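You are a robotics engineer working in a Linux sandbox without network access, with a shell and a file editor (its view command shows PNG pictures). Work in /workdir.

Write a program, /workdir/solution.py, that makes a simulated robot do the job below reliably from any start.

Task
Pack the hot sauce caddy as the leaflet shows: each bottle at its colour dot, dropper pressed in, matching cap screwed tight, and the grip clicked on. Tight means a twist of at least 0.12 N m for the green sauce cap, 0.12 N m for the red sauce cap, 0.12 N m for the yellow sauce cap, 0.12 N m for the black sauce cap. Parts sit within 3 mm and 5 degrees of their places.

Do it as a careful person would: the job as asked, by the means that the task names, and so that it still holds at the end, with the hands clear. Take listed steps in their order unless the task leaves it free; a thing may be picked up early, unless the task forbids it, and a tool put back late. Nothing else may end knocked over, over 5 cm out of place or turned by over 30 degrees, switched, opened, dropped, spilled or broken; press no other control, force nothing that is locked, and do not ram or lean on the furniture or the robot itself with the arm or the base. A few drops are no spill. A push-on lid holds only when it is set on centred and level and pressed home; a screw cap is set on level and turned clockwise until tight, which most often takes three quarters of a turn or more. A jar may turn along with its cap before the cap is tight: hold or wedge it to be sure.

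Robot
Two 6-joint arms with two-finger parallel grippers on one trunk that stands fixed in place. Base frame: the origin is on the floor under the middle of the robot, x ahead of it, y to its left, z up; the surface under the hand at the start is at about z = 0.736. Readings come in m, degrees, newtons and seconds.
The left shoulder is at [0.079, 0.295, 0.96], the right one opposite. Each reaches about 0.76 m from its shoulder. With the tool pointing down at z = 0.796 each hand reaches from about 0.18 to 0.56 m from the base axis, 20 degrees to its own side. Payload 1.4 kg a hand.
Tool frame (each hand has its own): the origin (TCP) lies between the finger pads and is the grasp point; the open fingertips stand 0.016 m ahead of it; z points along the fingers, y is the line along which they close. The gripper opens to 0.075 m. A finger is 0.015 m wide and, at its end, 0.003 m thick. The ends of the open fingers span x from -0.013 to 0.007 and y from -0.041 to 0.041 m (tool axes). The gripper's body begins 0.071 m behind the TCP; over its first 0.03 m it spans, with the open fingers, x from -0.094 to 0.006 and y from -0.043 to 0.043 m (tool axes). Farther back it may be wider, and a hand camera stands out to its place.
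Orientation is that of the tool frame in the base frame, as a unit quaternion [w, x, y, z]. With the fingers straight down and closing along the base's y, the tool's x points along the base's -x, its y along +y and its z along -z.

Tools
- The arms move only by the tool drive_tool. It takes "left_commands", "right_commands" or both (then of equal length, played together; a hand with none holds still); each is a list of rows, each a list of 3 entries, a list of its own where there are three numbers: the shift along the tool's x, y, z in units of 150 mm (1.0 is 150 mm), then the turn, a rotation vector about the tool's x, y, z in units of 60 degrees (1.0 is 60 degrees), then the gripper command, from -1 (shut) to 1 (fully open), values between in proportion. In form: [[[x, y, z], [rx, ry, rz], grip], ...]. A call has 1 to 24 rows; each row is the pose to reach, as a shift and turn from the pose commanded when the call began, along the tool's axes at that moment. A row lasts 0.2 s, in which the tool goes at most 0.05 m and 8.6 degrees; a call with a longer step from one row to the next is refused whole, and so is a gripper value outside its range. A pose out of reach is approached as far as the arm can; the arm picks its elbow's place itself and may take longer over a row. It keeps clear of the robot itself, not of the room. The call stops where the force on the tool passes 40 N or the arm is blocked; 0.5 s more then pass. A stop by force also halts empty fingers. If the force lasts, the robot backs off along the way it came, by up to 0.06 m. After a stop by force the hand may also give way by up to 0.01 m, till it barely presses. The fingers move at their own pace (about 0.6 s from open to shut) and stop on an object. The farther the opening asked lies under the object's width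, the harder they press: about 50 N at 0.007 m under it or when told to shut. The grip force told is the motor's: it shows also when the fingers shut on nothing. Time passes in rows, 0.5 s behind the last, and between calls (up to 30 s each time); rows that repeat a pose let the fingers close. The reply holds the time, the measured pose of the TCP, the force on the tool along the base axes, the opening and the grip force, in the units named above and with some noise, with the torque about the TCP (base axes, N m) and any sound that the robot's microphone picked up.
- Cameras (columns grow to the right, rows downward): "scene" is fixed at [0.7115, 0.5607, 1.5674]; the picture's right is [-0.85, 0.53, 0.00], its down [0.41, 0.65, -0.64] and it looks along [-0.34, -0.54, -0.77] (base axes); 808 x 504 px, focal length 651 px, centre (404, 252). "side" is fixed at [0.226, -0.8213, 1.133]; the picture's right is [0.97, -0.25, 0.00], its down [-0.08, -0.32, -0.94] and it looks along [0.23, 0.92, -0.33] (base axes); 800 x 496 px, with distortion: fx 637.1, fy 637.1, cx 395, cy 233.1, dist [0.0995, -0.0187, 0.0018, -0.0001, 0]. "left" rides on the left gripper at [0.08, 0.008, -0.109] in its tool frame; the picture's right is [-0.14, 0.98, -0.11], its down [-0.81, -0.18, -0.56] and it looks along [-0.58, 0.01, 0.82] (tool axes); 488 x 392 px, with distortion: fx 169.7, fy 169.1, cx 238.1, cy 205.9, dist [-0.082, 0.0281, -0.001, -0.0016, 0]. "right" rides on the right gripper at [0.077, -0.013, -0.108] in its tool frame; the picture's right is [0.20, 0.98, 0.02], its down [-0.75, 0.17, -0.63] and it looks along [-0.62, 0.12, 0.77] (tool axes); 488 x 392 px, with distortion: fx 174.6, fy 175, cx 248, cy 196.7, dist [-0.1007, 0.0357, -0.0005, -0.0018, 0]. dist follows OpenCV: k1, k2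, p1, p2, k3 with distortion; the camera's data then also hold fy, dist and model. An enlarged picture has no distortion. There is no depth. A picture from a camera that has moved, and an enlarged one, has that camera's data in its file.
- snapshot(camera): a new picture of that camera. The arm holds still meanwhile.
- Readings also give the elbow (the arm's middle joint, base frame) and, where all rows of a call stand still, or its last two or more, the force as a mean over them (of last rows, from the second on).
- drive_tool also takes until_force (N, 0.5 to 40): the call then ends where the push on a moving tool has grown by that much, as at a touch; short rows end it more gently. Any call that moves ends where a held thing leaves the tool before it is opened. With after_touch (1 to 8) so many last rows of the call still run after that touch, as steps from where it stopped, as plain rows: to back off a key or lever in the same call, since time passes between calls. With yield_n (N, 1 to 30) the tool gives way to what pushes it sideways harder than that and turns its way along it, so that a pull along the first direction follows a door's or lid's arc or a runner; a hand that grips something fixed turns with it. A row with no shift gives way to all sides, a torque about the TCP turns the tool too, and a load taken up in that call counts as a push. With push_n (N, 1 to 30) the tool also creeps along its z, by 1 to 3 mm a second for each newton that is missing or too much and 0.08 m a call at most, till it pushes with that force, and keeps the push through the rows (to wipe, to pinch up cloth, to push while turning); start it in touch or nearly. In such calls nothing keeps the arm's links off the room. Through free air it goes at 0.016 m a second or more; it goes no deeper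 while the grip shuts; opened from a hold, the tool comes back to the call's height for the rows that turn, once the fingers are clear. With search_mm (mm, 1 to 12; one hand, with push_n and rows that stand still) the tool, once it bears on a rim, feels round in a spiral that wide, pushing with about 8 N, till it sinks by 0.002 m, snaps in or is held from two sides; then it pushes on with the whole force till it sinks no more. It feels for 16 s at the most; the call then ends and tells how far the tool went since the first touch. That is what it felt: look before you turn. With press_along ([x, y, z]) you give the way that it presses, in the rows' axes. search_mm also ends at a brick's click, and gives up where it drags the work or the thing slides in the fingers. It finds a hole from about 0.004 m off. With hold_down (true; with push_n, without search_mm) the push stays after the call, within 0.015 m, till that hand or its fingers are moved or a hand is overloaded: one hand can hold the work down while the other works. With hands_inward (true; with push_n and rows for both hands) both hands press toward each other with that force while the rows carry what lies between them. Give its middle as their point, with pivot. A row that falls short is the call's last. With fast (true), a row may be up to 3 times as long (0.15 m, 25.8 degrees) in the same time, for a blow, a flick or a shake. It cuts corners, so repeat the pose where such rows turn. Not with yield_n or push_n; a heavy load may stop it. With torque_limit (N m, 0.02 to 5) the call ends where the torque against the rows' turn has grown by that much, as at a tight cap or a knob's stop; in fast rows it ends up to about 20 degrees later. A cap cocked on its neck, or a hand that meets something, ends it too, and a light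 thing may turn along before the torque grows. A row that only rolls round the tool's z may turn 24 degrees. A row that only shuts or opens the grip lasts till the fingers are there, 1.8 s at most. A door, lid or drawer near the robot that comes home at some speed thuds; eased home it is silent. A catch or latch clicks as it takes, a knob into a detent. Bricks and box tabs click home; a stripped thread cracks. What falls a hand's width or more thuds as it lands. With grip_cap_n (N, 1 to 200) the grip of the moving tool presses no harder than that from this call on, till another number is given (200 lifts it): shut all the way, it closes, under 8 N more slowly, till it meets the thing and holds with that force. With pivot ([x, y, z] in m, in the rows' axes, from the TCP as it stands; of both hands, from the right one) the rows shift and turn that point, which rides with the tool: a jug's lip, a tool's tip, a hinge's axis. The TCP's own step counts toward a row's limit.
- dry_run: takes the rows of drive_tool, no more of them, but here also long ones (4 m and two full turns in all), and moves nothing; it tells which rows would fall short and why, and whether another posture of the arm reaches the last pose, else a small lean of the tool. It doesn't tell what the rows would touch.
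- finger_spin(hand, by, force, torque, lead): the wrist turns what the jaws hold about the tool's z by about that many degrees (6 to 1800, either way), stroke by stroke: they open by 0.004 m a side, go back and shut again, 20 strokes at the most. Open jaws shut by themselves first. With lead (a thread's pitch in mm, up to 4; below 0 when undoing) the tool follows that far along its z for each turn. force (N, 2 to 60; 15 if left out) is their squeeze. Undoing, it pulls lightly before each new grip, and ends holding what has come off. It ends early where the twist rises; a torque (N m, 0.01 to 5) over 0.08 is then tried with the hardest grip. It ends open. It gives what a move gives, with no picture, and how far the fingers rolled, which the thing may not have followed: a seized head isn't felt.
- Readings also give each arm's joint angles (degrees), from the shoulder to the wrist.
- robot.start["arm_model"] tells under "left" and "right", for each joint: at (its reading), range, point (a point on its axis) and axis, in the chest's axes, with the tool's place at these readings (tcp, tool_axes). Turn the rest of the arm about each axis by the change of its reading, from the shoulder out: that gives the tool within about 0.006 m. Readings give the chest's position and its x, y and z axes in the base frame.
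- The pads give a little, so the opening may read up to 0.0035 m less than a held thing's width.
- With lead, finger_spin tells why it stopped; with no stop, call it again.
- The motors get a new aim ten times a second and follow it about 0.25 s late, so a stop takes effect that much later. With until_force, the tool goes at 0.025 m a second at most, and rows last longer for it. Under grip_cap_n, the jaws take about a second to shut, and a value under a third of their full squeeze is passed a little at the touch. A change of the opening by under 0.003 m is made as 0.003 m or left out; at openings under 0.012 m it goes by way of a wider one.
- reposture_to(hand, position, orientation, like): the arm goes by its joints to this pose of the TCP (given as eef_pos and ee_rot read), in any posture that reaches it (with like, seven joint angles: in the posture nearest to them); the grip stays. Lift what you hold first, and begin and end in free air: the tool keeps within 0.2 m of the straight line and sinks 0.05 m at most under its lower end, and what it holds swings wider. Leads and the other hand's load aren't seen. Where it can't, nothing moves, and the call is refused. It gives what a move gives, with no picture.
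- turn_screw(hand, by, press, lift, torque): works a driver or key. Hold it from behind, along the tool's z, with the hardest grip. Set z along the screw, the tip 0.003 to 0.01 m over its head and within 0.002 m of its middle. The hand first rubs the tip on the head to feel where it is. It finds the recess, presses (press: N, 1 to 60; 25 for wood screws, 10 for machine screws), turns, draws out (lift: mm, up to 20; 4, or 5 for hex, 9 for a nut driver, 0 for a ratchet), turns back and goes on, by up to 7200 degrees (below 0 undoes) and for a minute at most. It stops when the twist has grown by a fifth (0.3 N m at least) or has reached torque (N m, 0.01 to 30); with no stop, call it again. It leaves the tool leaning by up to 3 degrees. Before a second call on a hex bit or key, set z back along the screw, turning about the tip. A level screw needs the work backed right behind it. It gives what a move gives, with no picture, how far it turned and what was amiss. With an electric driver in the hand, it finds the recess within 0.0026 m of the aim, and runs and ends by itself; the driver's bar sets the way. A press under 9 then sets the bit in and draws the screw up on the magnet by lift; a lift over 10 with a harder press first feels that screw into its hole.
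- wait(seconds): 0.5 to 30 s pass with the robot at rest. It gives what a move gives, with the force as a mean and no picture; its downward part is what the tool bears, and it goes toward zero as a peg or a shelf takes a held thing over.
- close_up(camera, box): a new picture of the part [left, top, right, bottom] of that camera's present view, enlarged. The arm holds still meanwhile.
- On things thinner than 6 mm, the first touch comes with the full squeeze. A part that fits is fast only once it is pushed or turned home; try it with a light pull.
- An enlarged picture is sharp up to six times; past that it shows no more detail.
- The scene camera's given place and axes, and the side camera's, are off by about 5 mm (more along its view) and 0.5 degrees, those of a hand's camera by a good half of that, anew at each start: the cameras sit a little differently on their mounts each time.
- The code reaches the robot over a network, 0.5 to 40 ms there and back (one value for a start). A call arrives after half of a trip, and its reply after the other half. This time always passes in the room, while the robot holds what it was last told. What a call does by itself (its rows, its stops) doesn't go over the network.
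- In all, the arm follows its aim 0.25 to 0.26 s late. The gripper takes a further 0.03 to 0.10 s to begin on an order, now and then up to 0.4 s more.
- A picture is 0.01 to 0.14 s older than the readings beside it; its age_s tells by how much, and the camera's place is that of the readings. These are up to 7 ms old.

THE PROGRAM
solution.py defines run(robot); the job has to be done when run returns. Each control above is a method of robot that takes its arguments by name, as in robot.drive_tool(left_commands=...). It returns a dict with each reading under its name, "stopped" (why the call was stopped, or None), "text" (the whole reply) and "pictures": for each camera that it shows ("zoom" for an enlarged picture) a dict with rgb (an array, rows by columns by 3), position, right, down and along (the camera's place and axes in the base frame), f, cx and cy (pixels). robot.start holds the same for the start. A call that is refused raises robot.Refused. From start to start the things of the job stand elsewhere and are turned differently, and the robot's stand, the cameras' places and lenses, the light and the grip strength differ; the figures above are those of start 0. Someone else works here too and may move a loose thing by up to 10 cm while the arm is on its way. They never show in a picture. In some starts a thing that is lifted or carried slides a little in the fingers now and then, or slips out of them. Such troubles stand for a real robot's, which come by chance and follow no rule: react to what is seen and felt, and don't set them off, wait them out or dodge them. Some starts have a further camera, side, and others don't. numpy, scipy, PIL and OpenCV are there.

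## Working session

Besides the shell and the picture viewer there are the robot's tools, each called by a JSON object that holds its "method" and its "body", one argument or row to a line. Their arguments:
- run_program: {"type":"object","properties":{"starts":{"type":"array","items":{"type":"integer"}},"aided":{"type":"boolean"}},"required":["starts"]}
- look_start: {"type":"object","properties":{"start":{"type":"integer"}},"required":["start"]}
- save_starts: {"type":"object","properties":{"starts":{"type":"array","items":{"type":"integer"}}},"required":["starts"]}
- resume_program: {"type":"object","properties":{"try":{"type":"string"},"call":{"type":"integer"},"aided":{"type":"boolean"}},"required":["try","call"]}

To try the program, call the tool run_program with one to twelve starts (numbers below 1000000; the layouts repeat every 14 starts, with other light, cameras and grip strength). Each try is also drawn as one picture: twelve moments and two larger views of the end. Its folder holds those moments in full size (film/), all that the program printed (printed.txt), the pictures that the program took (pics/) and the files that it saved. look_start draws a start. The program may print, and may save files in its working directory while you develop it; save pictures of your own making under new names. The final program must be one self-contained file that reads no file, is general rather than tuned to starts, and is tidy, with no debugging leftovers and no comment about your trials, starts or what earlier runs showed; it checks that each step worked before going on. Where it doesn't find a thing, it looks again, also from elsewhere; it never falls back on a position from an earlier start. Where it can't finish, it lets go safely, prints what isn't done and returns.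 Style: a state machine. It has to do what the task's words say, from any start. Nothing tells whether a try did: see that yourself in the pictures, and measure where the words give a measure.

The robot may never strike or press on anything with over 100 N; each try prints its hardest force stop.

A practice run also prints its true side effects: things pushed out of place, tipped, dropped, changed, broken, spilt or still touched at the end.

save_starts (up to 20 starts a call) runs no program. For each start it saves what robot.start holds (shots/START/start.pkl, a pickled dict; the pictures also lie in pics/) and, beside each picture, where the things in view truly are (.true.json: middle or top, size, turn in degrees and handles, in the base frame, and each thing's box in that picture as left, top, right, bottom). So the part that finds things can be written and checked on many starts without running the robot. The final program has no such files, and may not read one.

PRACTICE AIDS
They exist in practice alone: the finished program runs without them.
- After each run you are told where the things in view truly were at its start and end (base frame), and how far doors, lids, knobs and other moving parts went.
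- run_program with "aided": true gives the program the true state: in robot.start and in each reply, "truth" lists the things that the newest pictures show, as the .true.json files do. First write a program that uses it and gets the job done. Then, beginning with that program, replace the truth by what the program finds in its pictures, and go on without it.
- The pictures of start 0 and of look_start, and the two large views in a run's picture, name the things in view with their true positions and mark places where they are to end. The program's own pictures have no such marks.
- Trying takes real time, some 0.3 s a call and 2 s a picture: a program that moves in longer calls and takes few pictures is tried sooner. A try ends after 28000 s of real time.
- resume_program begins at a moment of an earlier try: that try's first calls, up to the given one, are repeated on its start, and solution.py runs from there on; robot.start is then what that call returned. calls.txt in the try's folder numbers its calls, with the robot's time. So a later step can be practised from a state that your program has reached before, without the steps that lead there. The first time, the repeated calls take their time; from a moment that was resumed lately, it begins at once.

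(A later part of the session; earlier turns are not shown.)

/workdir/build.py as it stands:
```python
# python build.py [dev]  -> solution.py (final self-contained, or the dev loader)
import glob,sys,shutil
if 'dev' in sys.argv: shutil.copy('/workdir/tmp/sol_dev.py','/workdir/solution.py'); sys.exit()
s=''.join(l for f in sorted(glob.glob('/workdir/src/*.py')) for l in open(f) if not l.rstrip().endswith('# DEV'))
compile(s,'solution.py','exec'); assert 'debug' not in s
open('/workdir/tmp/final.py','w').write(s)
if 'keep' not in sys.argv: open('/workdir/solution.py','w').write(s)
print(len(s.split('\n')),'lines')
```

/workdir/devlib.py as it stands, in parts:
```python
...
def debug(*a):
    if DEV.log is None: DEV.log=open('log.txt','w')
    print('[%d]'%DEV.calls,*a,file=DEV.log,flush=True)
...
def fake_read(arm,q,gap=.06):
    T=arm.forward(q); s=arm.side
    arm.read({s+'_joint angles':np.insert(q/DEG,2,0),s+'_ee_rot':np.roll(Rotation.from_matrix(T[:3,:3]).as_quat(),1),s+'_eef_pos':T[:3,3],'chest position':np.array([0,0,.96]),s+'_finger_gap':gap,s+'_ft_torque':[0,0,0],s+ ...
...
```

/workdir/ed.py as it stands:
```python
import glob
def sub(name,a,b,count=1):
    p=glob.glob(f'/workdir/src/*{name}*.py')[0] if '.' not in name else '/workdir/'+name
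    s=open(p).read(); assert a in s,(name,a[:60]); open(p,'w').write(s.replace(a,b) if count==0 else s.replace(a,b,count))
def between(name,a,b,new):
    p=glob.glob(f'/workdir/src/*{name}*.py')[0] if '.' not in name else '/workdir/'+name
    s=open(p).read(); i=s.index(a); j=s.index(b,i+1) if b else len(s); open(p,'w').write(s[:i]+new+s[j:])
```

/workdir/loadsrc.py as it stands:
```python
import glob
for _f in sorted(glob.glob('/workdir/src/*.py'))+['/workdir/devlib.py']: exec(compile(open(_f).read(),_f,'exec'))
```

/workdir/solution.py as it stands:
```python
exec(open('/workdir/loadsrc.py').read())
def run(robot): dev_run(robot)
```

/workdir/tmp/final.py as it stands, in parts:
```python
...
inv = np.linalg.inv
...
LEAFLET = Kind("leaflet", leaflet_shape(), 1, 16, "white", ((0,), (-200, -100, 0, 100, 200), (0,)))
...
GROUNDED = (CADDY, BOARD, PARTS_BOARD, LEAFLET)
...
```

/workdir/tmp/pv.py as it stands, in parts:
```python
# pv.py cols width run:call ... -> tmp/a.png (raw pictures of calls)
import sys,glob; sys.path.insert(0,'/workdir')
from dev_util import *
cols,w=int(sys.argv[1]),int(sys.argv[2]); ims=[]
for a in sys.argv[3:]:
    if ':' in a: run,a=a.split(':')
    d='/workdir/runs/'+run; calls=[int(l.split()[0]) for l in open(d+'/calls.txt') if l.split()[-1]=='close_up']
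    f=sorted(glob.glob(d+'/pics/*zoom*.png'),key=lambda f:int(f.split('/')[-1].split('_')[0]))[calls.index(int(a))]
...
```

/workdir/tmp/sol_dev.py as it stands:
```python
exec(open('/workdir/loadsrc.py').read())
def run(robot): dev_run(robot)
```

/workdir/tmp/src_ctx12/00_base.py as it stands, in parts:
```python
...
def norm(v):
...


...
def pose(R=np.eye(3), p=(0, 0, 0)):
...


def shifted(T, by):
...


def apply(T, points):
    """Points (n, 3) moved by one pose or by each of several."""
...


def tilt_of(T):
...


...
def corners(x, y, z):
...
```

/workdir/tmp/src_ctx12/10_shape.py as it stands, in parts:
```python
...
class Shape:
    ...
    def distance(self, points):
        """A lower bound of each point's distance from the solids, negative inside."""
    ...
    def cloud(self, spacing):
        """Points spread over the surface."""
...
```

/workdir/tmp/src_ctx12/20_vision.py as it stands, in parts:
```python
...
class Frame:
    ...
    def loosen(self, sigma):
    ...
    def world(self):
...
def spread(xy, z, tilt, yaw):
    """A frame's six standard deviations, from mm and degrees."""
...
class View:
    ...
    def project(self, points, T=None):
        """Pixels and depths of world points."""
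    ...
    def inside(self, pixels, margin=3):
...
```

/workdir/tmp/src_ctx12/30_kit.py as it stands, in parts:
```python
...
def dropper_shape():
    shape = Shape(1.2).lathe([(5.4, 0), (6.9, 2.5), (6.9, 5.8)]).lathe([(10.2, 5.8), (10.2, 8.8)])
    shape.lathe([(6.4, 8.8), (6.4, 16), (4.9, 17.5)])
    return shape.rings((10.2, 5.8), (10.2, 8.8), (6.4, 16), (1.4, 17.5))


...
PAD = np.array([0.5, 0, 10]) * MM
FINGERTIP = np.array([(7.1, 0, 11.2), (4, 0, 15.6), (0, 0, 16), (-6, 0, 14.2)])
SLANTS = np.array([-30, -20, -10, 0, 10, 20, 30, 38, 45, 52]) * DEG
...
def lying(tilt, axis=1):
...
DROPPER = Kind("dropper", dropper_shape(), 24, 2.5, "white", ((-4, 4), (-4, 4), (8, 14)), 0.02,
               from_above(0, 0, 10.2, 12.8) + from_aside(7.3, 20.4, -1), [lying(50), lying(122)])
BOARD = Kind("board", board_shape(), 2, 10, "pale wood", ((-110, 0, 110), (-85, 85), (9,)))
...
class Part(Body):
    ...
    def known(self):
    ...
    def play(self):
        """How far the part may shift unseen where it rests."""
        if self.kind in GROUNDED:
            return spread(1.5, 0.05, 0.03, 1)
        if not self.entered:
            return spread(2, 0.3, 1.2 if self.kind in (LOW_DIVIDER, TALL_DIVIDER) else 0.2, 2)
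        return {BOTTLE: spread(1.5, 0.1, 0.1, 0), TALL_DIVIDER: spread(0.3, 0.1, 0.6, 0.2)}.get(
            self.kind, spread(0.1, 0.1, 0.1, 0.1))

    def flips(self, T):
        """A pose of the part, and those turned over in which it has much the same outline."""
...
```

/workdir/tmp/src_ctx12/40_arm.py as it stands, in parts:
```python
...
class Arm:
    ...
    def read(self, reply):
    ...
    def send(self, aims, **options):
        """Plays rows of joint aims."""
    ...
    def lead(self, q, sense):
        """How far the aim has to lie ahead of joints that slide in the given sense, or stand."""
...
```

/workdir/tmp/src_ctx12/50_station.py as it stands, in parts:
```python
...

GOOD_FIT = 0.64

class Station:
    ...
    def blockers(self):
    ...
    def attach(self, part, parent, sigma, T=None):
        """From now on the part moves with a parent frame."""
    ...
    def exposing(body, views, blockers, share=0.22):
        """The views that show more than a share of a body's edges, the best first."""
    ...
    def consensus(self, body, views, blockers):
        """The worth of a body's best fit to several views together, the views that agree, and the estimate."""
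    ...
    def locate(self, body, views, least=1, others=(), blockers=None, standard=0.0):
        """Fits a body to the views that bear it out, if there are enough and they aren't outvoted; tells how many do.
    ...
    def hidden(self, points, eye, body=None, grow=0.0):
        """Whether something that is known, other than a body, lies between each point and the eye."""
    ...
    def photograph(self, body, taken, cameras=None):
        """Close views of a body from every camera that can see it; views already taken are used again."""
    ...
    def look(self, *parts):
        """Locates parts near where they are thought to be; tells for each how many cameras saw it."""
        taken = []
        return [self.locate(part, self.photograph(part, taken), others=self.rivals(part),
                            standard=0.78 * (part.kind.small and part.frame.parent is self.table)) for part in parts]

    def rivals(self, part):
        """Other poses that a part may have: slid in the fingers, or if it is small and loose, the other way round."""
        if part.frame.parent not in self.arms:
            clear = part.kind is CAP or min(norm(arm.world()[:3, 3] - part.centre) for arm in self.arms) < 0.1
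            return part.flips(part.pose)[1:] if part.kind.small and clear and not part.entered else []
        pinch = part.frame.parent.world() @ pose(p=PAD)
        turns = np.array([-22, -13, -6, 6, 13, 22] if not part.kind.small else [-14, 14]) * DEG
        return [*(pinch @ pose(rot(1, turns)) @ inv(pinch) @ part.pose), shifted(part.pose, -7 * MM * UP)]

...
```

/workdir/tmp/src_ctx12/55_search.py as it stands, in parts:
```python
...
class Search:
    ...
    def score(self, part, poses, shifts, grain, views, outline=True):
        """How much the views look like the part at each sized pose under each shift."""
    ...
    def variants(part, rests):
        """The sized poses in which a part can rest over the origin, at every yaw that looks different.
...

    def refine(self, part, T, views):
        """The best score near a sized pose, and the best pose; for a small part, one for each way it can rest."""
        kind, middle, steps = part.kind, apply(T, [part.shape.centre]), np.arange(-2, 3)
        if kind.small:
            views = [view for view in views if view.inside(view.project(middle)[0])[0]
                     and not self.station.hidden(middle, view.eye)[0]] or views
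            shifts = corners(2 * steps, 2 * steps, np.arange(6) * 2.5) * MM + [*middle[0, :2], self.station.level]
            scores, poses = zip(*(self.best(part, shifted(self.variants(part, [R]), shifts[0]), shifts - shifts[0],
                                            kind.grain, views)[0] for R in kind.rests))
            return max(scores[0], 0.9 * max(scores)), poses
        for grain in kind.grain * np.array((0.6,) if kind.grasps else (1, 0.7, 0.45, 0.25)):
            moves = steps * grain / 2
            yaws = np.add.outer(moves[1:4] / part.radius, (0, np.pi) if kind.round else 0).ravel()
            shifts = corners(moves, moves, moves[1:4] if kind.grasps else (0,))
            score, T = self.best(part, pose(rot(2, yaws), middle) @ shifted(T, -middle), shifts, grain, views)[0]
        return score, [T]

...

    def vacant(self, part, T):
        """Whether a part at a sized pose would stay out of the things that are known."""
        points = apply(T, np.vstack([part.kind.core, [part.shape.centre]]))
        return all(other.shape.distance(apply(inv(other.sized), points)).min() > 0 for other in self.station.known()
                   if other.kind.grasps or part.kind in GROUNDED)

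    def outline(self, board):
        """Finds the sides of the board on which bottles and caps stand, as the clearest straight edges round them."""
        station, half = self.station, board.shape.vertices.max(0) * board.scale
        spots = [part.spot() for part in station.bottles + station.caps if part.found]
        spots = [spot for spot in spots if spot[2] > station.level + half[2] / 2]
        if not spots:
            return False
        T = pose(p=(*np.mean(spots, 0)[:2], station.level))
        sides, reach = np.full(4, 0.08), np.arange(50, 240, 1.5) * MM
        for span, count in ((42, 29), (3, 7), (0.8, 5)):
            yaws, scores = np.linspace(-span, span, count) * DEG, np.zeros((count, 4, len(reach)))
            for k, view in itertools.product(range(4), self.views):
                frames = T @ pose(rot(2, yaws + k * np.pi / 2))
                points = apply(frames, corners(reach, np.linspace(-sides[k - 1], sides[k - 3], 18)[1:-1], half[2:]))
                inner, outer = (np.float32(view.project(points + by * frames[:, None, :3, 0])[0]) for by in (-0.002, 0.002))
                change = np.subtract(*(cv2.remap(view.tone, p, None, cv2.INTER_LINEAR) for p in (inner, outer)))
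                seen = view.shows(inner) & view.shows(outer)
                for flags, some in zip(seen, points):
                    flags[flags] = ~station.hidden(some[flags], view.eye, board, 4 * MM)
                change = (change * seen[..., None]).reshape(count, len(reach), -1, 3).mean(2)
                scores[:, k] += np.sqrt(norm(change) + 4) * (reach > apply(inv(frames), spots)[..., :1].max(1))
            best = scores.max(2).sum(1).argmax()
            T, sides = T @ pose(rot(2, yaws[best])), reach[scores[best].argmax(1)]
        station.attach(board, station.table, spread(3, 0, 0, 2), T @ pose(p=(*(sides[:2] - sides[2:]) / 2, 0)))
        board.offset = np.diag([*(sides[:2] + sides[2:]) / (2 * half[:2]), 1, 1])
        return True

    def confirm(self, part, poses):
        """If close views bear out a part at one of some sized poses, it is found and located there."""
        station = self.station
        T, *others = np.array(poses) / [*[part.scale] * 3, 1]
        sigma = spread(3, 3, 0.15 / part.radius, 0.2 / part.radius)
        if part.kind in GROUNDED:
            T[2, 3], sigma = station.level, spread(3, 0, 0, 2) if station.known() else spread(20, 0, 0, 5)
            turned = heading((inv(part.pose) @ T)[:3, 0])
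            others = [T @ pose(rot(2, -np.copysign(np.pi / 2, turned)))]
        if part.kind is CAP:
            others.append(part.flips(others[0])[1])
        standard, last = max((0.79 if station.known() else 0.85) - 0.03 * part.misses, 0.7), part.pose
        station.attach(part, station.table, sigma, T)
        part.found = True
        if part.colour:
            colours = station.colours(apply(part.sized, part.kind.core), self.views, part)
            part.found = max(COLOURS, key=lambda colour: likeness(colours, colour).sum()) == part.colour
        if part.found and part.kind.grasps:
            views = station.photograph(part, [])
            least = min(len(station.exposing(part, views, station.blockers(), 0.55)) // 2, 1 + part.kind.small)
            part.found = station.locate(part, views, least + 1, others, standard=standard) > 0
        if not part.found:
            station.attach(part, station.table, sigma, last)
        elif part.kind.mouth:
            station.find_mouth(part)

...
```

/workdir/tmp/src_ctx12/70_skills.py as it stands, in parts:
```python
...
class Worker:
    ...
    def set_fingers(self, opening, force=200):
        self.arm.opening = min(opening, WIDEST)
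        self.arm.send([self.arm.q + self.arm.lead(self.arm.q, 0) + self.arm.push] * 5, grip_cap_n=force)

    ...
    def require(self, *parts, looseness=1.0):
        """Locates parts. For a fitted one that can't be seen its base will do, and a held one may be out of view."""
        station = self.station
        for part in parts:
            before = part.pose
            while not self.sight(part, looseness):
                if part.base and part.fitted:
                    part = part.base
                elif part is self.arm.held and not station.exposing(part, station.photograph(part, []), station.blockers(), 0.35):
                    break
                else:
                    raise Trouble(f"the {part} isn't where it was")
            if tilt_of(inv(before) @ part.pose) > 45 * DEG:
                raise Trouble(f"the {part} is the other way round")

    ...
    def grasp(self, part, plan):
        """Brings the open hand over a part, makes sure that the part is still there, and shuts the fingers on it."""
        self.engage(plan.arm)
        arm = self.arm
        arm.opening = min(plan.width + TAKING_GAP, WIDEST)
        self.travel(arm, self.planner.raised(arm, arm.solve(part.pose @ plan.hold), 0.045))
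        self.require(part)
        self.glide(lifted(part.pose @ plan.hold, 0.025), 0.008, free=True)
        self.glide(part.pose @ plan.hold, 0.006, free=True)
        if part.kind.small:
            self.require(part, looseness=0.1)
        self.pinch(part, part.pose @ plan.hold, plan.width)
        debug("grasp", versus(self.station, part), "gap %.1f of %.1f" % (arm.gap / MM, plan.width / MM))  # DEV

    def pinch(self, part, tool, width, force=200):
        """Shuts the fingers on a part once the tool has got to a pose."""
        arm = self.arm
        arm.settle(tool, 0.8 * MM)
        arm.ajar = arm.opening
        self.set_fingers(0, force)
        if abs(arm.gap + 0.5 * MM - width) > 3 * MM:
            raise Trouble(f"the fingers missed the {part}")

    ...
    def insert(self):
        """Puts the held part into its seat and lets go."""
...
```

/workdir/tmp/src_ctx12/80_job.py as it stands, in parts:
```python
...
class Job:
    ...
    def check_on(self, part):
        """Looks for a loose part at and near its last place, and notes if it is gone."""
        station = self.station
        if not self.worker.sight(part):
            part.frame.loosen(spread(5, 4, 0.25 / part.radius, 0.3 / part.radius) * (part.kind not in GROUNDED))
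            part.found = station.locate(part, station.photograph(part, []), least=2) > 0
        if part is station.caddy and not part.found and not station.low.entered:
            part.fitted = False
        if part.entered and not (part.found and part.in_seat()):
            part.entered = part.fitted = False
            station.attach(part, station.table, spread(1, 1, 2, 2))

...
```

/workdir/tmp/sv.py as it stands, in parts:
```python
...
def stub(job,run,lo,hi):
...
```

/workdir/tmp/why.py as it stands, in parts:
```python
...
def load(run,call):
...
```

```bash
cd /workdir && for r in 043_start24 043_start25 044_start29 046_start38 046_start52 046_start53; do echo == $r; grep -A4 "fetch dropper.*\[-*[0-9.]* -*[0-9.]* [0-9.]*\] slant" runs/$r/log.txt | grep -v "route\|settle\|^--" | awk '/fetch/{n++} n>=4' | cut -c1-170 | head -14; done; cat > tmp/q.py <<'E'
__name__='y'; exec(open('/workdir/tmp/rp.py').read())
for k in (DROPPER,CAP,GRIP): print(k.cloud.mean(0)/MM,k.shape.centre/MM,k.shape.vertices.mean(0)/MM,len(k.cloud))
E
python tmp/q.py
```

```text
== 043_start24
== 043_start25
== 044_start29
== 046_start38
== 046_start52
[960] fetch dropper direct 3.3 plan 3.3 right [-5.6 -1.5 24.9] slant 38 goal [359.9  67.7 138.6] [0.0 0.0 1.0]
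[963]   fit dropper x2 0 #465 ri 0.96/1.0 d0.5
[967]   fit dropper x2 3 #466 ri 0.94/1.0 d0.7 #467 sc 0.90/0.4 d0.4
== 046_start53
[0.7 0.5 6.2] [0.0 0.0 8.8] [-0.0  0.0  8.1] 18
[ 0.9  0.4 12.4] [ 0.0  0.0 14.9] [-0.0  0.0 19.2] 26
[-1.3 -1.0 10.3] [ 0.0  0.0 11.7] [ 0.0  0.0 11.7] 58
```

```bash
cd /workdir && for r in 043_start24 043_start25 044_start29 046_start38 046_start52 046_start53; do echo == $r; grep "fetch dropper\|fit dropper\|grasp dropper\|TROUBLE\|rival" runs/$r/log.txt | grep -B4 -A1 "grasp dropper.*tilt [1-9][0-9]*\.[0-9] | true.*tilt [1-9][0-9]" | cut -c1-150 | head -14; done
```

```text
== 043_start24
[873]   fit dropper x2 8 #449 le 0.97/1.0 d3.0 #450 ri 0.96/1.0 d3.0 #451 sc 0.89/0.3 d3.0 #452 si 0.99/1.0 d3.0
[873] fetch dropper direct 3.8 plan 3.8 right [-3.8  1.0 25.5] slant 20 goal [419.2  73.7 138.4] [-0.0  0.0  1.0]
[877]   fit dropper x2 2 #453 ri 0.95/0.8 d1.0 #454 sc 0.89/1.0 d0.1 #455 si 0.92/0.4 d0.0
[881]   fit dropper x2 2 #456 ri 0.87/0.4 d0.5 #457 si 0.91/0.4 d0.1
[888] grasp dropper [435.1 -60.4 768.3] yaw -40.4 tilt 50.3 | true [435.0 -59.0 766.0] yaw -171.0 tilt 50 gap 11.5 of 12.7
[891]   fit dropper x2 1 #458 ri 0.89/0.5 d0.8 #459 si 0.92/0.4 d1.0
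== 043_start25
[917]   fit dropper x2 8 #435 le 0.94/1.0 d1.8 #436 ri 0.93/1.0 d2.0 #437 sc 0.83/0.5 d1.8 #438 si 0.96/0.9 d1.8
[917] fetch dropper direct 2.6 plan 2.6 left [-2.3  4.0 25.5] slant 30 goal [418.4  57.9 137.4] [-0.0  0.0  1.0]
[924]   fit dropper x2 3 #439 le 0.96/1.0 d1.3 #440 ri 0.90/0.2 d0.9 #441 sc 0.91/1.0 d0.1 #442 si 0.96/1.0 d0.2
[929]   fit dropper x2 2 #443 le 0.93/1.0 d0.7 #444 sc 0.89/0.4 d0.1 #445 si 0.96/1.0 d0.1
[930] grasp dropper [ 320.9 -209.1  753.5] yaw -24.5 tilt 17.9 | true [ 321.0 -209.0  754.0] yaw -30.0 tilt 18 gap 11.4 of 12.6
[934]   fit dropper x2 2 #446 le 0.83/0.7 d0.3 #447 sc 0.92/0.4 d0.5 #448 si 0.84/0.7 d0.5
== 044_start29
[704]   fit dropper x2 2 #334 le 0.90/1.0 d0.5 #335 sc 0.89/1.0 d0.5
[704] fetch dropper direct 5.6 plan 5.6 right [-5.2 -1.4 24.5] slant 30 goal [416.6   2.6 130.9] [0.0 0.0 1.0]
[709]   fit dropper x2 1 #336 le 0.94/1.0 d1.8 #337 ri 0.89/0.9 d1.2
[713]   fit dropper x2 2 #338 le 0.90/1.0 d0.4 #339 ri 0.95/0.9 d1.0
[717] grasp dropper [ 607.8 -377.9  749.0] yaw -91.4 tilt 50.1 | true [ 609.0 -377.0  750.0] yaw -139.0 tilt 49 gap 10.6 of 12.0
[720]   fit dropper x2 4 #340 le 0.95/0.9 d1.1 #341 ri 0.91/0.4 d0.9
== 046_start38
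[683]   fit dropper x2 0 #378 le !0.25/0.8 d0.0 #379 ri !0.16/1.0 d0.0 #380 sc !0.02/1.0 d0.0
[686]   fit dropper x2 18 #381 le 0.68/0.8 d36.8 #382 ri 0.75/1.0 d36.8 #383 sc !0.52/1.0 d36.8
[691]   fit dropper x2 1 #384 ri 0.87/1.0 d1.4
[695]   fit dropper x2 1 #385 ri 0.84/1.0 d0.5
[700] grasp dropper [436.0 -59.5 766.6] yaw -53.4 tilt 50.3 | true [435.0 -58.0 766.0] yaw -174.0 tilt 50 gap 11.3 of 12.8
[703]   fit dropper x2 0 #386 ri 0.92/0.7 d0.4 #387 sc !-0.09/0.3 d0.4
== 046_start52
[811]   fit dropper x2 7 #399 ri 0.76/1.0 d1.9 #400 sc 0.94/1.0 d1.7
[811] fetch dropper direct inf plan 14.2 right [-8.7  0.0  1.2] slant 130 goal [438.7 -62.2  24.0] [-0.8  0.0 -0.5]
[816]   fit dropper x2 0 #401 ri 0.89/1.0 d0.3 #402 sc 0.94/1.0 d0.1
[820]   fit dropper x2 1 #403 ri 0.95/1.0 d0.4 #404 sc 0.98/1.0 d0.1
[822] grasp dropper [433.0 -58.1 766.6] yaw -38.5 tilt 130.2 | true [435.0 -59.0 766.0] yaw -170.0 tilt 50 gap 18.9 of 20.3
[825]   fit dropper x2 1 #405 ri 0.88/0.7 d1.0 #406 sc 0.89/0.6 d1.0
--
[923]   fit dropper x2 2 #450 le 0.87/0.4 d1.1 #451 ri 0.91/1.0 d1.0 #452 sc 0.95/1.0 d1.1
[960] fetch dropper direct 3.3 plan 3.3 right [-5.6 -1.5 24.9] slant 38 goal [359.9  67.7 138.6] [0.0 0.0 1.0]
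[963]   fit dropper x2 0 #465 ri 0.96/1.0 d0.5
[967]   fit dropper x2 3 #466 ri 0.94/1.0 d0.7 #467 sc 0.90/0.4 d0.4
[976] grasp dropper [435.0 -54.9 768.2] yaw -14.5 tilt 52.1 | true [435.0 -53.0 766.0] yaw -177.0 tilt 52 gap 11.4 of 12.7
[979]   fit dropper x2 2 #468 ri 0.90/0.7 d0.6 #469 sc 0.85/0.3 d0.5
== 046_start53
[638]   fit dropper x2 4 #299 le 0.95/0.8 d0.3 #300 ri 0.96/1.0 d0.1 #301 sc 0.96/1.0 d0.2
[638] fetch dropper direct 2.6 plan 2.6 left [-1.2  4.4 25.5] slant 30 goal [420.8  57.6 137.7] [0.0 0.0 1.0]
[644]   fit dropper x2 3 #302 le 0.98/1.0 d1.0 #303 ri 0.93/0.5 d1.3 #304 sc 0.99/1.0 d0.1
[648]   fit dropper x2 1 #305 le 0.97/1.0 d0.5 #306 sc 0.90/0.4 d0.1
[654] grasp dropper [ 320.4 -207.9  756.1] yaw -7.7 tilt 17.7 | true [ 320.0 -212.0  755.0] yaw -30.0 tilt 19 gap 11.1 of 12.7
[657]   fit dropper x2 3 #307 le 0.88/0.7 d1.8 #308 sc 0.93/0.5 d1.9
```

```bash
cd /workdir && python m.py 046_start52 4 330 401 402 403 404 && cp tmp/a.png tmp/b.png && python tmp/pv.py 4 330 046_start52:820 046_start43:768 046_start43:767 046_start43:686 && python -c "
import cv2,numpy as np
a,b=cv2.imread('tmp/b.png'),cv2.imread('tmp/a.png'); w=min(a.shape[1],b.shape[1]); cv2.imwrite('tmp/a.png',np.vstack([a[:,:w],b[:,:w]]))"; cat src/10_shape.py
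```

```text
# ---------------------------------------------------------------- shapes

class Shape:
    """The edges and convex solids of one kind of thing. Built in mm, kept in m."""

    def __init__(self, step, scaled=True):
        self.step, self.scaled = step, scaled
        self.points, self.tangents = np.zeros((0, 3)), np.zeros((0, 3))
        self.flanks = np.zeros((0, 3))
        self.vertices, self.planes, self.starts = np.zeros((0, 3)), np.zeros((0, 4)), []
        self.triangles = []

    def _edge(self, points, tangents):
        self.points = np.vstack([self.points, points * MM])
        self.tangents = np.vstack([self.tangents, np.broadcast_to(unit(tangents), points.shape)])

    def _along(self, a, b):
        a, b = np.array(a, float), np.array(b, float)
        count = max(1, int(norm(b - a) / self.step + 0.63))
        return a + (b - a) * (np.arange(count)[:, None] + 0.5) / count

    def line(self, *path):
        for a, b in zip(path, path[1:]):
            self._edge(self._along(a, b), np.subtract(b, a))
        return self

    def ring(self, radius, centre, R=np.eye(3)):
        spokes = circle(max(8, int(2 * np.pi * radius / self.step)))
        self._edge(centre + radius * spokes @ R.T, np.cross(UP, spokes) @ R.T)
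        return self

    def solid(self, vertices):
        hull = ConvexHull(np.array(vertices, float) * MM)
        self.starts.append(len(self.planes))
        self.planes = np.vstack([self.planes, np.unique(hull.equations.round(7), axis=0)])
        self.vertices = np.vstack([self.vertices, hull.points[hull.vertices]])
        self.triangles += list(hull.points[hull.simplices])
        self.centre = (self.vertices.min(0) + self.vertices.max(0)) / 2
        self.radius = norm(self.vertices - self.centre).max()
        return self

    def plate(self, outline, thickness):
        """Edges of an outline in the x-z plane that is extruded along y."""
        for y in (-thickness / 2, thickness / 2):
            self.line(*[(x, y, z) for x, z in outline + outline[:1]])
        for x, z in outline:
            self.line((x, -thickness / 2, z), (x, thickness / 2, z))
        return self

    def block(self, length, width, height, foot=(0, 0)):
        (left, right), (bottom, top) = foot[0] + np.array([-0.5, 0.5]) * length, (foot[1], foot[1] + height)
        self.plate([(left, bottom), (right, bottom), (right, top), (left, top)], width)
        return self.solid(corners((left, right), (-width / 2, width / 2), (bottom, top)))

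    def lathe(self, profile, outlined=True):
        """A convex body turned about z from (radius, height) pairs."""
        for a, b in zip(profile, profile[1:] if outlined else ()):
            samples = self._along(a, b) * MM
            slope = np.full(len(samples), (b[0] - a[0]) / (b[1] - a[1]))
            self.flanks = np.vstack([self.flanks, np.column_stack([samples, slope])])
        return self.solid(np.vstack([r * circle(16) + z * UP for r, z in profile]))

    def rings(self, *rings):
        for r, z in rings:
            self.ring(r, z * UP)
        return self

    def edges(self, eye):
        """Points and tangents on the creases and on the outline that is seen from eye."""
        if not len(self.flanks):
            return self.points, self.tangents
        r, z, slope = np.tile(self.flanks, (2, 1)).T
        cosine = (r + slope * (eye[2] - z)) / max(np.hypot(eye[0], eye[1]), 1e-6)
        angle = heading(eye) + np.arccos(np.clip(cosine, -1, 1)) * np.repeat([-1, 1], len(self.flanks))
        r = np.where(np.abs(cosine) < 0.97, r, 0)
        spokes = np.stack([np.cos(angle), np.sin(angle), 0 * angle], -1)
        return (np.vstack([self.points, spokes * r[:, None] + z[:, None] * UP]),
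                np.vstack([self.tangents, unit(spokes * slope[:, None] + UP)]))

    @cache
    def sketch(self, azimuth, elevation, count=48):
        """A few points and tangents on the edges that show from a direction, given in tens of degrees."""
        eye = self.centre + 0.6 * (rot(2, azimuth * 10 * DEG) @ rot(1, -elevation * 10 * DEG))[:, 0]
        points, tangents = self.edges(eye)
        length = np.cumsum(~self.hides(points, eye, -0.12 * MM) * norm(np.cross(tangents, unit(eye - points))))
        chosen = np.searchsorted(length, (np.arange(count) + 0.5) / count * length[-1])
        return np.array([points[chosen], tangents[chosen]])

    def hides(self, points, eye, grow):
        """Whether a solid, grown by a margin, lies between each point and the eye."""
        a = points @ self.planes[:, :3].T + self.planes[:, 3] - grow
        b = self.planes[:, :3] @ eye + self.planes[:, 3] - grow
        fall = a - b
        fall[np.abs(fall) < 1e-12] = 1e-12
        t = a / fall
        enter = np.maximum.reduceat(np.where(fall > 0, t, 0), self.starts, axis=1)
        leave = np.minimum.reduceat(np.where(fall < 0, t, 1), self.starts, axis=1)
        return (np.maximum(enter, 0) < np.minimum(leave, 1)).any(1)

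    def distance(self, points):
        """A lower bound of each point's distance from the solids, negative inside."""
        a = points @ self.planes[:, :3].T + self.planes[:, 3]
        return np.maximum.reduceat(a, self.starts, axis=1).min(1)

    def cloud(self, spacing):
        """Points spread over the surface."""
        points = [self.vertices]
        for triangle in self.triangles:
            n = int(norm(triangle - np.roll(triangle, 1, 0)).max() / spacing * 1.5) + 1
            shares = [(i, j, n - i - j) for i in range(n + 1) for j in range(n + 1 - i)]
            points.append(np.array(shares) / n @ triangle)
        points = np.vstack(points)
        return points[np.unique(np.round(points / spacing), axis=0, return_index=True)[1]]
```

View /workdir/tmp/a.png

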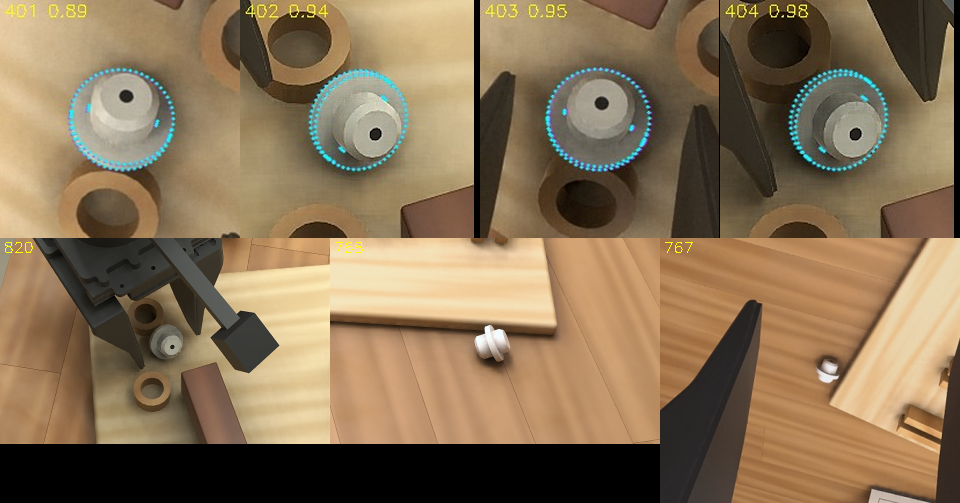

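```bash
cd /workdir && cat > tmp/fl2.py <<'E'
import sys; __name__='y'; exec(open('/workdir/tmp/sv.py').read().split("if _m==")[0])
base=(DROPPER.shape.points.copy(),DROPPER.shape.tangents.copy())
cases=[('043_start24',873,877,(435,-59,766),50,-48),('043_start24',877,881,(435,-59,766),50,-48),('044_start29',704,709,(609,-377,750),50,-86),('044_start29',709,713,(609,-377,750),50,-86),
('046_start43',679,682,(609,-377,750),50,-86),('046_start43',682,686,(609,-377,750),50,-86),('046_start52',811,816,(435,-59,766),50,-48),('046_start52',816,820,(435,-59,766),50,-48),('046_start38',686,691,(435,-59,766),50,-48),
('046_start43',765,768,(577,-370,749),118,173),('046_start43',827,829,(577,-370,749),118,173)]
for run,lo,hi,c,tilt,az in cases:
    job,st=load(run,hi); stub(job,run,lo,hi); c=np.array(c)*MM
    for a in st.arms: fake_read(a,a.q,.036)
    p=[d for d in st.droppers if not d.fitted]; p=min(p,key=lambda d:norm(d.centre-c)); p.found=True
    if norm(p.centre-c)<.006: c=p.centre
    R=rot(2,az*DEG)@lying(tilt); T=pose(R,c-R@p.shape.centre*p.scale)
    R2=rot(2,az*DEG+np.pi)@lying(168-tilt); w=7.3*MM*UP*p.scale; F=pose(R2,apply(T,[w])[0]-R2@w); R3=R@lying(180); G=pose(R3,apply(T,[w])[0]-R3@w)
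    sig=spread(2,2,5,5); st.attach(p,st.table,sig,T); V=[v for v in st.photograph(p,[]) if v.rgb.mean()>20]; out=[]
    for rings in ((),((5.4,0),),((6.9,2.5),),((5.4,0),(6.9,2.5)),((5.4,0),(6.9,2.5),(4.9,17.5))):
        DROPPER.shape.points,DROPPER.shape.tangents=base; DROPPER.shape.rings(*rings); r=[]
        for X in (T,F,G):
            st.attach(p,st.table,sig,X); r.append(st.consensus(p,V,st.blockers())[0])
        out.append('%.2f/%.2f'%(r[0],max(r[1:])))
    print(run,hi,len(st.exposing(p,V,st.blockers())),*out)
E
time python tmp/fl2.py
```

```text
043_start24 877 2 1.25/1.32 1.24/1.07 1.24/1.26 1.24/0.77 1.24/0.77
043_start24 881 1 0.80/0.77 0.79/0.73 0.79/0.73 0.79/0.31 0.80/0.31
044_start29 709 2 0.74/0.76 0.77/0.72 0.79/0.71 0.78/0.66 0.63/0.63
044_start29 713 2 0.82/0.77 0.79/0.63 0.77/0.75 0.76/0.64 0.77/0.60
046_start43 682 2 0.83/0.64 0.81/0.47 0.70/0.53 0.69/0.41 0.73/0.36
046_start43 686 2 0.79/0.66 0.78/0.50 0.66/0.54 0.66/0.41 0.69/0.39
046_start52 816 2 0.79/0.79 0.79/0.55 0.79/0.66 0.79/0.57 0.84/0.57
046_start52 820 2 0.90/0.93 0.90/0.74 0.90/0.80 0.90/0.67 0.88/0.67
046_start38 691 1 0.36/0.22 0.37/0.00 0.30/0.17 0.32/0.00 0.34/0.00
046_start43 768 3 1.01/0.81 1.05/0.77 0.89/0.72 0.92/0.66 0.94/0.67
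046_start43 829 2 0.87/0.42 0.87/0.31 0.73/0.27 0.73/0.23 0.77/0.00
real	0m26.277s
user	0m26.086s
sys	0m0.104s
```

```bash
cd /workdir && cat > tmp/e16.py <<'E'
import sys; sys.path.insert(0,'/workdir')
from ed import *
sub('kit',"shape.rings((10.2, 5.8), (10.2, 8.8),","shape.rings((5.4, 0), (10.2, 5.8), (10.2, 8.8),")
sub('kit',"lying(122)","lying(118)")
sub('kit',"(7.1, 0, 11.2), (4, 0, 15.6)","(7.1, 0, 11.2), (6.2, 0, 14.5), (4, 0, 15.6)")
sub('kit',"""        if not self.entered:
            return spread(2, 0.3,""","""        if self.kind.small and tilt_of(self.pose) > 12 * DEG:
            return spread(2, 1.5, 5, 5)
        if not self.entered:
            return spread(2, 0.3,""")
sub('station',"""            clear = part.kind is CAP or min(norm(arm.world()[:3, 3] - part.centre) for arm in self.arms) < 0.1
            return part.flips(part.pose)[1:] if part.kind.small and clear and not part.entered else []""",
"""            return part.flips(part.pose)[1:] if part.kind.small and not part.entered else []""")
between('search','    def refine(','        for grain in kind.grain *','''    def refine(self, part, T, views):
        """The best score near a sized pose, and the best pose; for a small part, one for each of its variants."""
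        kind, middle, steps = part.kind, apply(T, [part.shape.centre]), np.arange(-2, 3)
        if kind.small:
            views = [view for view in views if view.inside(view.project(middle)[0])[0]
                     and not self.station.hidden(middle, view.eye)[0]] or views
            poses = shifted(self.variants(part, kind.rests), (*middle[0, :2], self.station.level))
            shifts = corners(2 * steps, 2 * steps, np.arange(6) * 2.5) * MM
            scores = self.score(part, poses, shifts, kind.grain, views)
            return max(scores[0].max(), 0.9 * scores.max()), shifted(poses, shifts[scores.argmax(1)])
''')
sub('search',"""        if part.kind is CAP:
            others.append(part.flips(others[0])[1])
""","")
between('search','    def vacant(','    def outline(','''    def vacant(self, part, T):
        """Whether a part at a sized pose would stay out of the things that are known, and off the leaflet."""
        points = apply(T, np.vstack([part.kind.core, [part.shape.centre]]))
        return all(other.shape.distance(apply(inv(other.sized), points)).min() > 0.015 * (other.kind is LEAFLET)
                   for other in self.station.known() if other not in self.station.boards or part.kind in GROUNDED)

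''')
sub('skills',"self.arm.send([self.arm.q + self.arm.lead(self.arm.q, 0) + self.arm.push] * 5,","self.arm.send([self.arm.aim] * 5,")
sub('skills',"For a fitted one that can't be seen its base will do, and a held one may be out of view.","For a fitted one that can't be seen its base will do; one out of view is taken on trust.")
sub('skills',"elif part is self.arm.held and not station.exposing(part, station.photograph(part, []), station.blockers(), 0.35):","elif not station.exposing(part, station.photograph(part, []), station.blockers(), 0.35):")
sub('skills',"""            self.require(part, looseness=0.1)
        self.pinch""","""            part.frame.loosen(0.1 * part.play)
            self.station.locate(part, self.station.photograph(part, []), standard=CLEAR_FIT)
        self.pinch""")
sub('skills',"""        if abs(arm.gap + 0.5 * MM - width) > 3 * MM:
""","""        debug("pinch gap %.1f of %.1f" % (arm.gap / MM, width / MM), (inv(tool) @ arm.world())[:3, 3] / MM, "elbow %.0f" % (arm.q[2] / DEG))  # DEV
        if abs(arm.gap + 0.5 * MM - width) > 3 * MM:
""")
sub('station',"GOOD_FIT = 0.64","GOOD_FIT, CLEAR_FIT = 0.64, 0.78")
sub('station',"standard=0.78 *","standard=CLEAR_FIT *")
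sub('job',"least=2) > 0","least=2, standard=CLEAR_FIT) > 0")
E
python tmp/e16.py && time python tmp/sv.py "found dropper|MISSING|candidate dropper" 046_start43:710 046_start43:910 046_start43:969 046_start43:1093
```

```text
046_start43
  [710] candidate dropper 0.19 [ 576.7 -371.2  743.6]
  [710] found dropper [ 577.1 -370.6  749.4] yaw 6.2 tilt 118.4 | true [ 577.0 -370.0  749.0] yaw -115.0 tilt 118
046_start43
  [910] candidate dropper 0.18 [ 576.7 -368.7  743.8]
  [910] found dropper [ 576.5 -371.2  749.9] yaw -3.3 tilt 118.6 | true [ 577.0 -370.0  749.0] yaw -115.0 tilt 118
046_start43
  [969] candidate dropper 0.19 [ 576.7 -368.7  743.4]
  [969] found dropper [ 576.8 -371.1  749.5] yaw -16.0 tilt 118.5 | true [ 577.0 -370.0  749.0] yaw -115.0 tilt 118
046_start43
  [1093] candidate dropper 0.18 [ 576.7 -370.7  745.6]
  [1093] found dropper [ 576.9 -370.7  749.1] yaw 5.9 tilt 119.8 | true [ 577.0 -370.0  749.0] yaw -115.0 tilt 118
real	1m8.945s
user	1m8.487s
sys	0m0.347s
```

```bash
cd /workdir && time python tmp/sv.py "found dropper|found .* cap.*tilt [1-9][0-9]\.|MISSING" 046_start43 046_start38 046_start52 046_start47 044_start29 044_start19
```

```text
046_start43
  [0] found dropper [ 508.7 -399.6  749.6] yaw -6.2 tilt 1.2 | true [ 509.0 -399.0  749.0] yaw -166.0 tilt 0
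  [0] found dropper [ 380.3 -298.2  758.9] yaw -7.4 tilt 1.1 | true [ 380.0 -297.0  758.0] yaw 72.0 tilt 0
  [0] found dropper [ 607.3 -378.3  750.7] yaw -84.7 tilt 50.6 | true [ 608.0 -377.0  750.0] yaw -142.0 tilt 50
  [0] found dropper [ 507.5 -400.0  749.4] yaw -3.6 tilt 1.1 | true [ 509.0 -399.0  749.0] yaw -166.0 tilt 0
046_start38
  [0] found dropper [387.5 -21.8 765.2] yaw -11.2 tilt 0.3 | true [387.0 -23.0 765.0] yaw -25.0 tilt 0
  [0] found dropper [532.0 -81.2 765.1] yaw -3.3 tilt 0.5 | true [532.0 -82.0 765.0] yaw 69.0 tilt 0
  [0] found dropper [435.0 -57.2 766.2] yaw -48.7 tilt 50.4 | true [435.0 -59.0 766.0] yaw -170.0 tilt 50
  [0] found dropper [669.0 -66.5 766.1] yaw -9.0 tilt 0.5 | true [670.0 -69.0 765.0] yaw 113.0 tilt 0
046_start52
  [0] MISSING low divider [  0.0   0.0 769.7] yaw 0.0 tilt 0.0 | true [564.0 -69.0 780.0] yaw 110.0 tilt 0
  [0] found dropper [387.5 -22.2 765.6] yaw -14.3 tilt 0.4 | true [387.0 -23.0 765.0] yaw -25.0 tilt 0
  [0] found dropper [531.6 -81.9 765.8] yaw -10.1 tilt 2.5 | true [532.0 -82.0 765.0] yaw 69.0 tilt 0
  [0] found dropper [668.7 -68.9 766.0] yaw -7.5 tilt 0.6 | true [670.0 -69.0 765.0] yaw 113.0 tilt 0
  [0] found dropper [434.6 -58.1 766.5] yaw -45.3 tilt 49.6 | true [435.0 -59.0 766.0] yaw -170.0 tilt 50
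046_start47
  [0] found green cap [358.3 245.5 759.5] yaw -87.0 tilt 90.1 | true [358.0 242.0 760.0] yaw -93.0 tilt 90
  [0] found dropper [ 356.0 -255.8  764.9] yaw -17.3 tilt 0.2 | true [ 356.0 -258.0  765.0] yaw -99.0 tilt 0
  [0] found dropper [ 490.0 -337.9  754.5] yaw -13.7 tilt 0.5 | true [ 490.0 -340.0  755.0] yaw -64.0 tilt 0
  [0] found dropper [ 487.0 -274.9  765.2] yaw -11.6 tilt 0.4 | true [ 487.0 -277.0  765.0] yaw -160.0 tilt 0
  [0] found dropper [560.8 -93.7 765.3] yaw -10.0 tilt 0.7 | true [561.0 -96.0 765.0] yaw 110.0 tilt 0
044_start29
  [0] found dropper [ 508.0 -398.9  748.7] yaw -10.1 tilt 0.6 | true [ 509.0 -399.0  749.0] yaw -166.0 tilt 0
  [0] found dropper [ 379.2 -297.1  758.3] yaw -4.3 tilt 0.5 | true [ 380.0 -298.0  758.0] yaw 72.0 tilt 0
  [0] found dropper [ 473.3 -309.6  758.1] yaw -7.9 tilt 0.3 | true [ 474.0 -310.0  758.0] yaw -35.0 tilt 0
  [0] found dropper [ 607.6 -376.9  749.5] yaw -89.9 tilt 51.1 | true [ 608.0 -377.0  750.0] yaw -142.0 tilt 50
044_start19
  [0] MISSING green bottle [  0.0   0.0 818.6] yaw 0.0 tilt 0.0 | true [528.0 265.0 829.0] yaw 100.0 tilt 0
  [0] found green cap [359.1 241.2 760.5] yaw -59.2 tilt 90.1 | true [358.0 242.0 760.0] yaw -93.0 tilt 90
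  [0] found dropper [ 356.0 -258.5  766.4] yaw -7.6 tilt 0.4 | true [ 356.0 -258.0  765.0] yaw -99.0 tilt 0
  [0] found dropper [ 489.5 -340.9  756.1] yaw -6.1 tilt 1.2 | true [ 490.0 -340.0  755.0] yaw -64.0 tilt 0
  [0] found dropper [ 486.6 -278.2  766.5] yaw -11.8 tilt 0.6 | true [ 487.0 -277.0  765.0] yaw -160.0 tilt 0
  [0] found dropper [560.6 -97.4 766.3] yaw -8.2 tilt 1.0 | true [561.0 -96.0 765.0] yaw 110.0 tilt 0
real	4m32.191s
user	4m30.009s
sys	0m1.296s
```

```bash
cd /workdir && grep -h "MISSING" runs/046_start52/log.txt runs/044_start19/log.txt runs/046_start43/log.txt | head -4 | cut -c1-60; cat > tmp/e17.py <<'E'
import sys; sys.path.insert(0,'/workdir')
from ed import *
between('search','    def vacant(','    def outline(','''    def vacant(self, part, T):
        """Whether a part at a sized pose would stay out of the other things that are known, and off the leaflet."""
        points = apply(T, np.vstack([part.kind.core, [part.shape.centre]]))
        spared = [part] + self.station.boards * (part.kind not in GROUNDED)
        return all(other.shape.distance(apply(inv(other.sized), points)).min() > 0.015 * (other.kind is LEAFLET)
                   for other in self.station.known() if other not in spared)

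''')
sub('search',"others, standard=standard) > 0","others, standard=standard) and self.vacant(part, part.sized)")
sub('search',"""            part.found = station.locate(part, views, least + 1, others, standard=standard) and self.vacant(part, part.sized)
""","""            seen = station.locate(part, views, least + 1, others, standard=standard)
            part.found = seen > 0 and self.vacant(part, part.sized)
""")
E
python tmp/e17.py; time python tmp/sv.py "found dropper|MISSING|candidate dropper" 046_start43;  python build.py dev; rm -rf runs/043_*/pics runs/047_* runs/048_*; df -h . | tail -1
```

```text
[68] MISSING low divider [  0.0   0.0 769.7] yaw 0.0 tilt 0.
[39] MISSING green bottle [  0.0   0.0 817.8] yaw 0.0 tilt 0
[897] MISSING dropper [ 708.4 -184.3  746.6] yaw 23.1 tilt 4
[1021] MISSING dropper [ 714.9 -173.3  742.0] yaw 19.5 tilt 
046_start43
  [0] candidate dropper 0.40 [ 508.7 -398.7  741.5]
  [0] found dropper [ 508.7 -399.6  749.6] yaw -6.2 tilt 1.2 | true [ 509.0 -399.0  749.0] yaw -166.0 tilt 0
  [0] candidate dropper 0.32 [ 379.2 -298.2  751.6]
  [0] found dropper [ 380.3 -298.2  758.9] yaw -7.4 tilt 1.1 | true [ 380.0 -297.0  758.0] yaw 72.0 tilt 0
  [0] candidate dropper 0.26 [ 606.7 -378.2  744.0]
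  [0] found dropper [ 607.3 -378.3  750.7] yaw -84.7 tilt 50.6 | true [ 608.0 -377.0  750.0] yaw -142.0 tilt 50
  [0] candidate dropper 0.23 [ 502.7 -401.7  746.5]
  [0] candidate dropper 0.23 [ 473.7 -311.2  751.5]
  [0] found dropper [ 473.1 -311.0  758.6] yaw -6.8 tilt 1.8 | true [ 474.0 -310.0  758.0] yaw -35.0 tilt 0
/dev/vda        252G   11G   71G  14% /
real	0m32.159s
user	0m31.877s
sys	0m0.240s
```

```bash
cd /workdir && echo "17 19 22 23 27 29 31 34 36 43 45 52 53 55 57 60 63 66 68 71 74 77 80" > noside.txt; echo "" > flip.txt; for s in $(seq 0 53); do ls shots/$s/pics | grep -c "side.png"; done | tr '\n' ' '
```

```text
1 1 1 1 1 1 1 1 1 1 1 1 1 1 1 1 1 1 1 1 1 1 1 1 1 1 1 1 1 1 1 1 1 1 1 1 1 1 1 1 1 1 1 1 1 1 1 1 1 1 1 1 1 1 
```

{"method": "run_program", "body": {
  "starts": [54,55,56,57,58,59,60,66],
  "aided": true
}}

```text
start 54: the simulator could not run this start; take another

start 55: the simulator could not run this start; take another

start 56: the simulator could not run this start; take another

start 57: the simulator could not run this start; take another

start 58: the simulator could not run this start; take another

start 59: the simulator could not run this start; take another

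start 60: the simulator could not run this start; take another

start 66: the simulator could not run this start; take another
```

```bash
cd /workdir; free -m; ps aux --sort=-rss | head -8 | cut -c1-160; ls -lt runs | head -14; for d in $(ls -td runs/* | head -8); do echo $d $(ls $d | tr '\n' ' '); tail -1 $d/log.txt | cut -c1-150; done
```

```text
               total        used        free      shared  buff/cache   available
Mem:            3984         429        3118          13         732        3554
Swap:              0           0           0
USER       PID %CPU %MEM    VSZ   RSS TTY      STAT START   TIME COMMAND
root         1  0.7  0.3  68812 15880 ?        S<Ll 07:46   6:41 /process_api --firecracker-init --addr 0.0.0.0:2024 --max-ws-buffer-size 32768 --block-local-co
agent      449  0.0  0.1   6104  5132 ?        Ss   07:46   0:00 bash /dev/fd/3
agent    15038  0.0  0.1   7112  4212 ?        R    23:04   0:00 ps aux --sort=-rss
agent    15040  0.0  0.0   7696  3408 ?        S    23:04   0:00 cut -c1-160
agent    15033  0.0  0.0   6104  3328 ?        S    23:04   0:00 bash /dev/fd/3
agent    15039  0.0  0.0   7696  3252 ?        S    23:04   0:00 head -8
total 456
drwxr-xr-x 6 agent agent 4096 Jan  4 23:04 049_start54
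drwxr-xr-x 6 agent agent 4096 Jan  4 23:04 049_start56
drwxr-xr-x 6 agent agent 4096 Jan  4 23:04 049_start60
drwxr-xr-x 5 agent agent 4096 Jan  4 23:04 049_start66
drwxr-xr-x 5 agent agent 4096 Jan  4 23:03 043_start25
drwxr-xr-x 5 agent agent 4096 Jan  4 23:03 043_start24
drwxr-xr-x 5 agent agent 4096 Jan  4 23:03 043_start23
drwxr-xr-x 5 agent agent 4096 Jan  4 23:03 043_start22
drwxr-xr-x 5 agent agent 4096 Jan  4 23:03 043_start19
drwxr-xr-x 5 agent agent 4096 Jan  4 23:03 043_start18
drwxr-xr-x 5 agent agent 4096 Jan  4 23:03 043_start16
drwxr-xr-x 5 agent agent 4096 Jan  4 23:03 043_start14
drwxr-xr-x 6 agent agent 4096 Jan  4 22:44 046_start52
runs/049_start54 ck fits log.txt moves.pkl pics printed.txt solution.py
[6]   fit other x2 1 #2 ri 1.00/1.0 d2.7
runs/049_start56 ck fits log.txt moves.pkl pics printed.txt solution.py
[6]   fit other x2 4 #2 ri 1.00/1.0 d5.6
runs/049_start60 ck fits log.txt moves.pkl pics printed.txt solution.py
[6]   fit other x2 2 #2 ri 1.00/1.0 d3.5
runs/049_start66 ck log.txt pics printed.txt solution.py
[0] STATE SURVEY t 0 cpu 0 mb 107
runs/043_start25 calls.txt ck film film.png fits log.txt moves.pkl printed.txt solution.py
[2525] judge black bottle True [ 0.9  1.7 -0.3] t[ 0.0 -0.0]
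runs/043_start24 calls.txt ck film film.png fits log.txt moves.pkl printed.txt solution.py
[3042] judge black bottle True [ 0.4 -0.3 -0.2] t[-0.0  0.2]
runs/043_start23 calls.txt ck film film.png fits log.txt moves.pkl printed.txt solution.py
[2040] judge black bottle True [ 0.8 -1.0 -0.2] t[-0.0 -0.1]
runs/043_start22 calls.txt ck film film.png fits log.txt moves.pkl printed.txt solution.py
[2120] judge black bottle True [1.0 0.9 0.1] t[ 0.2 -0.0]
```

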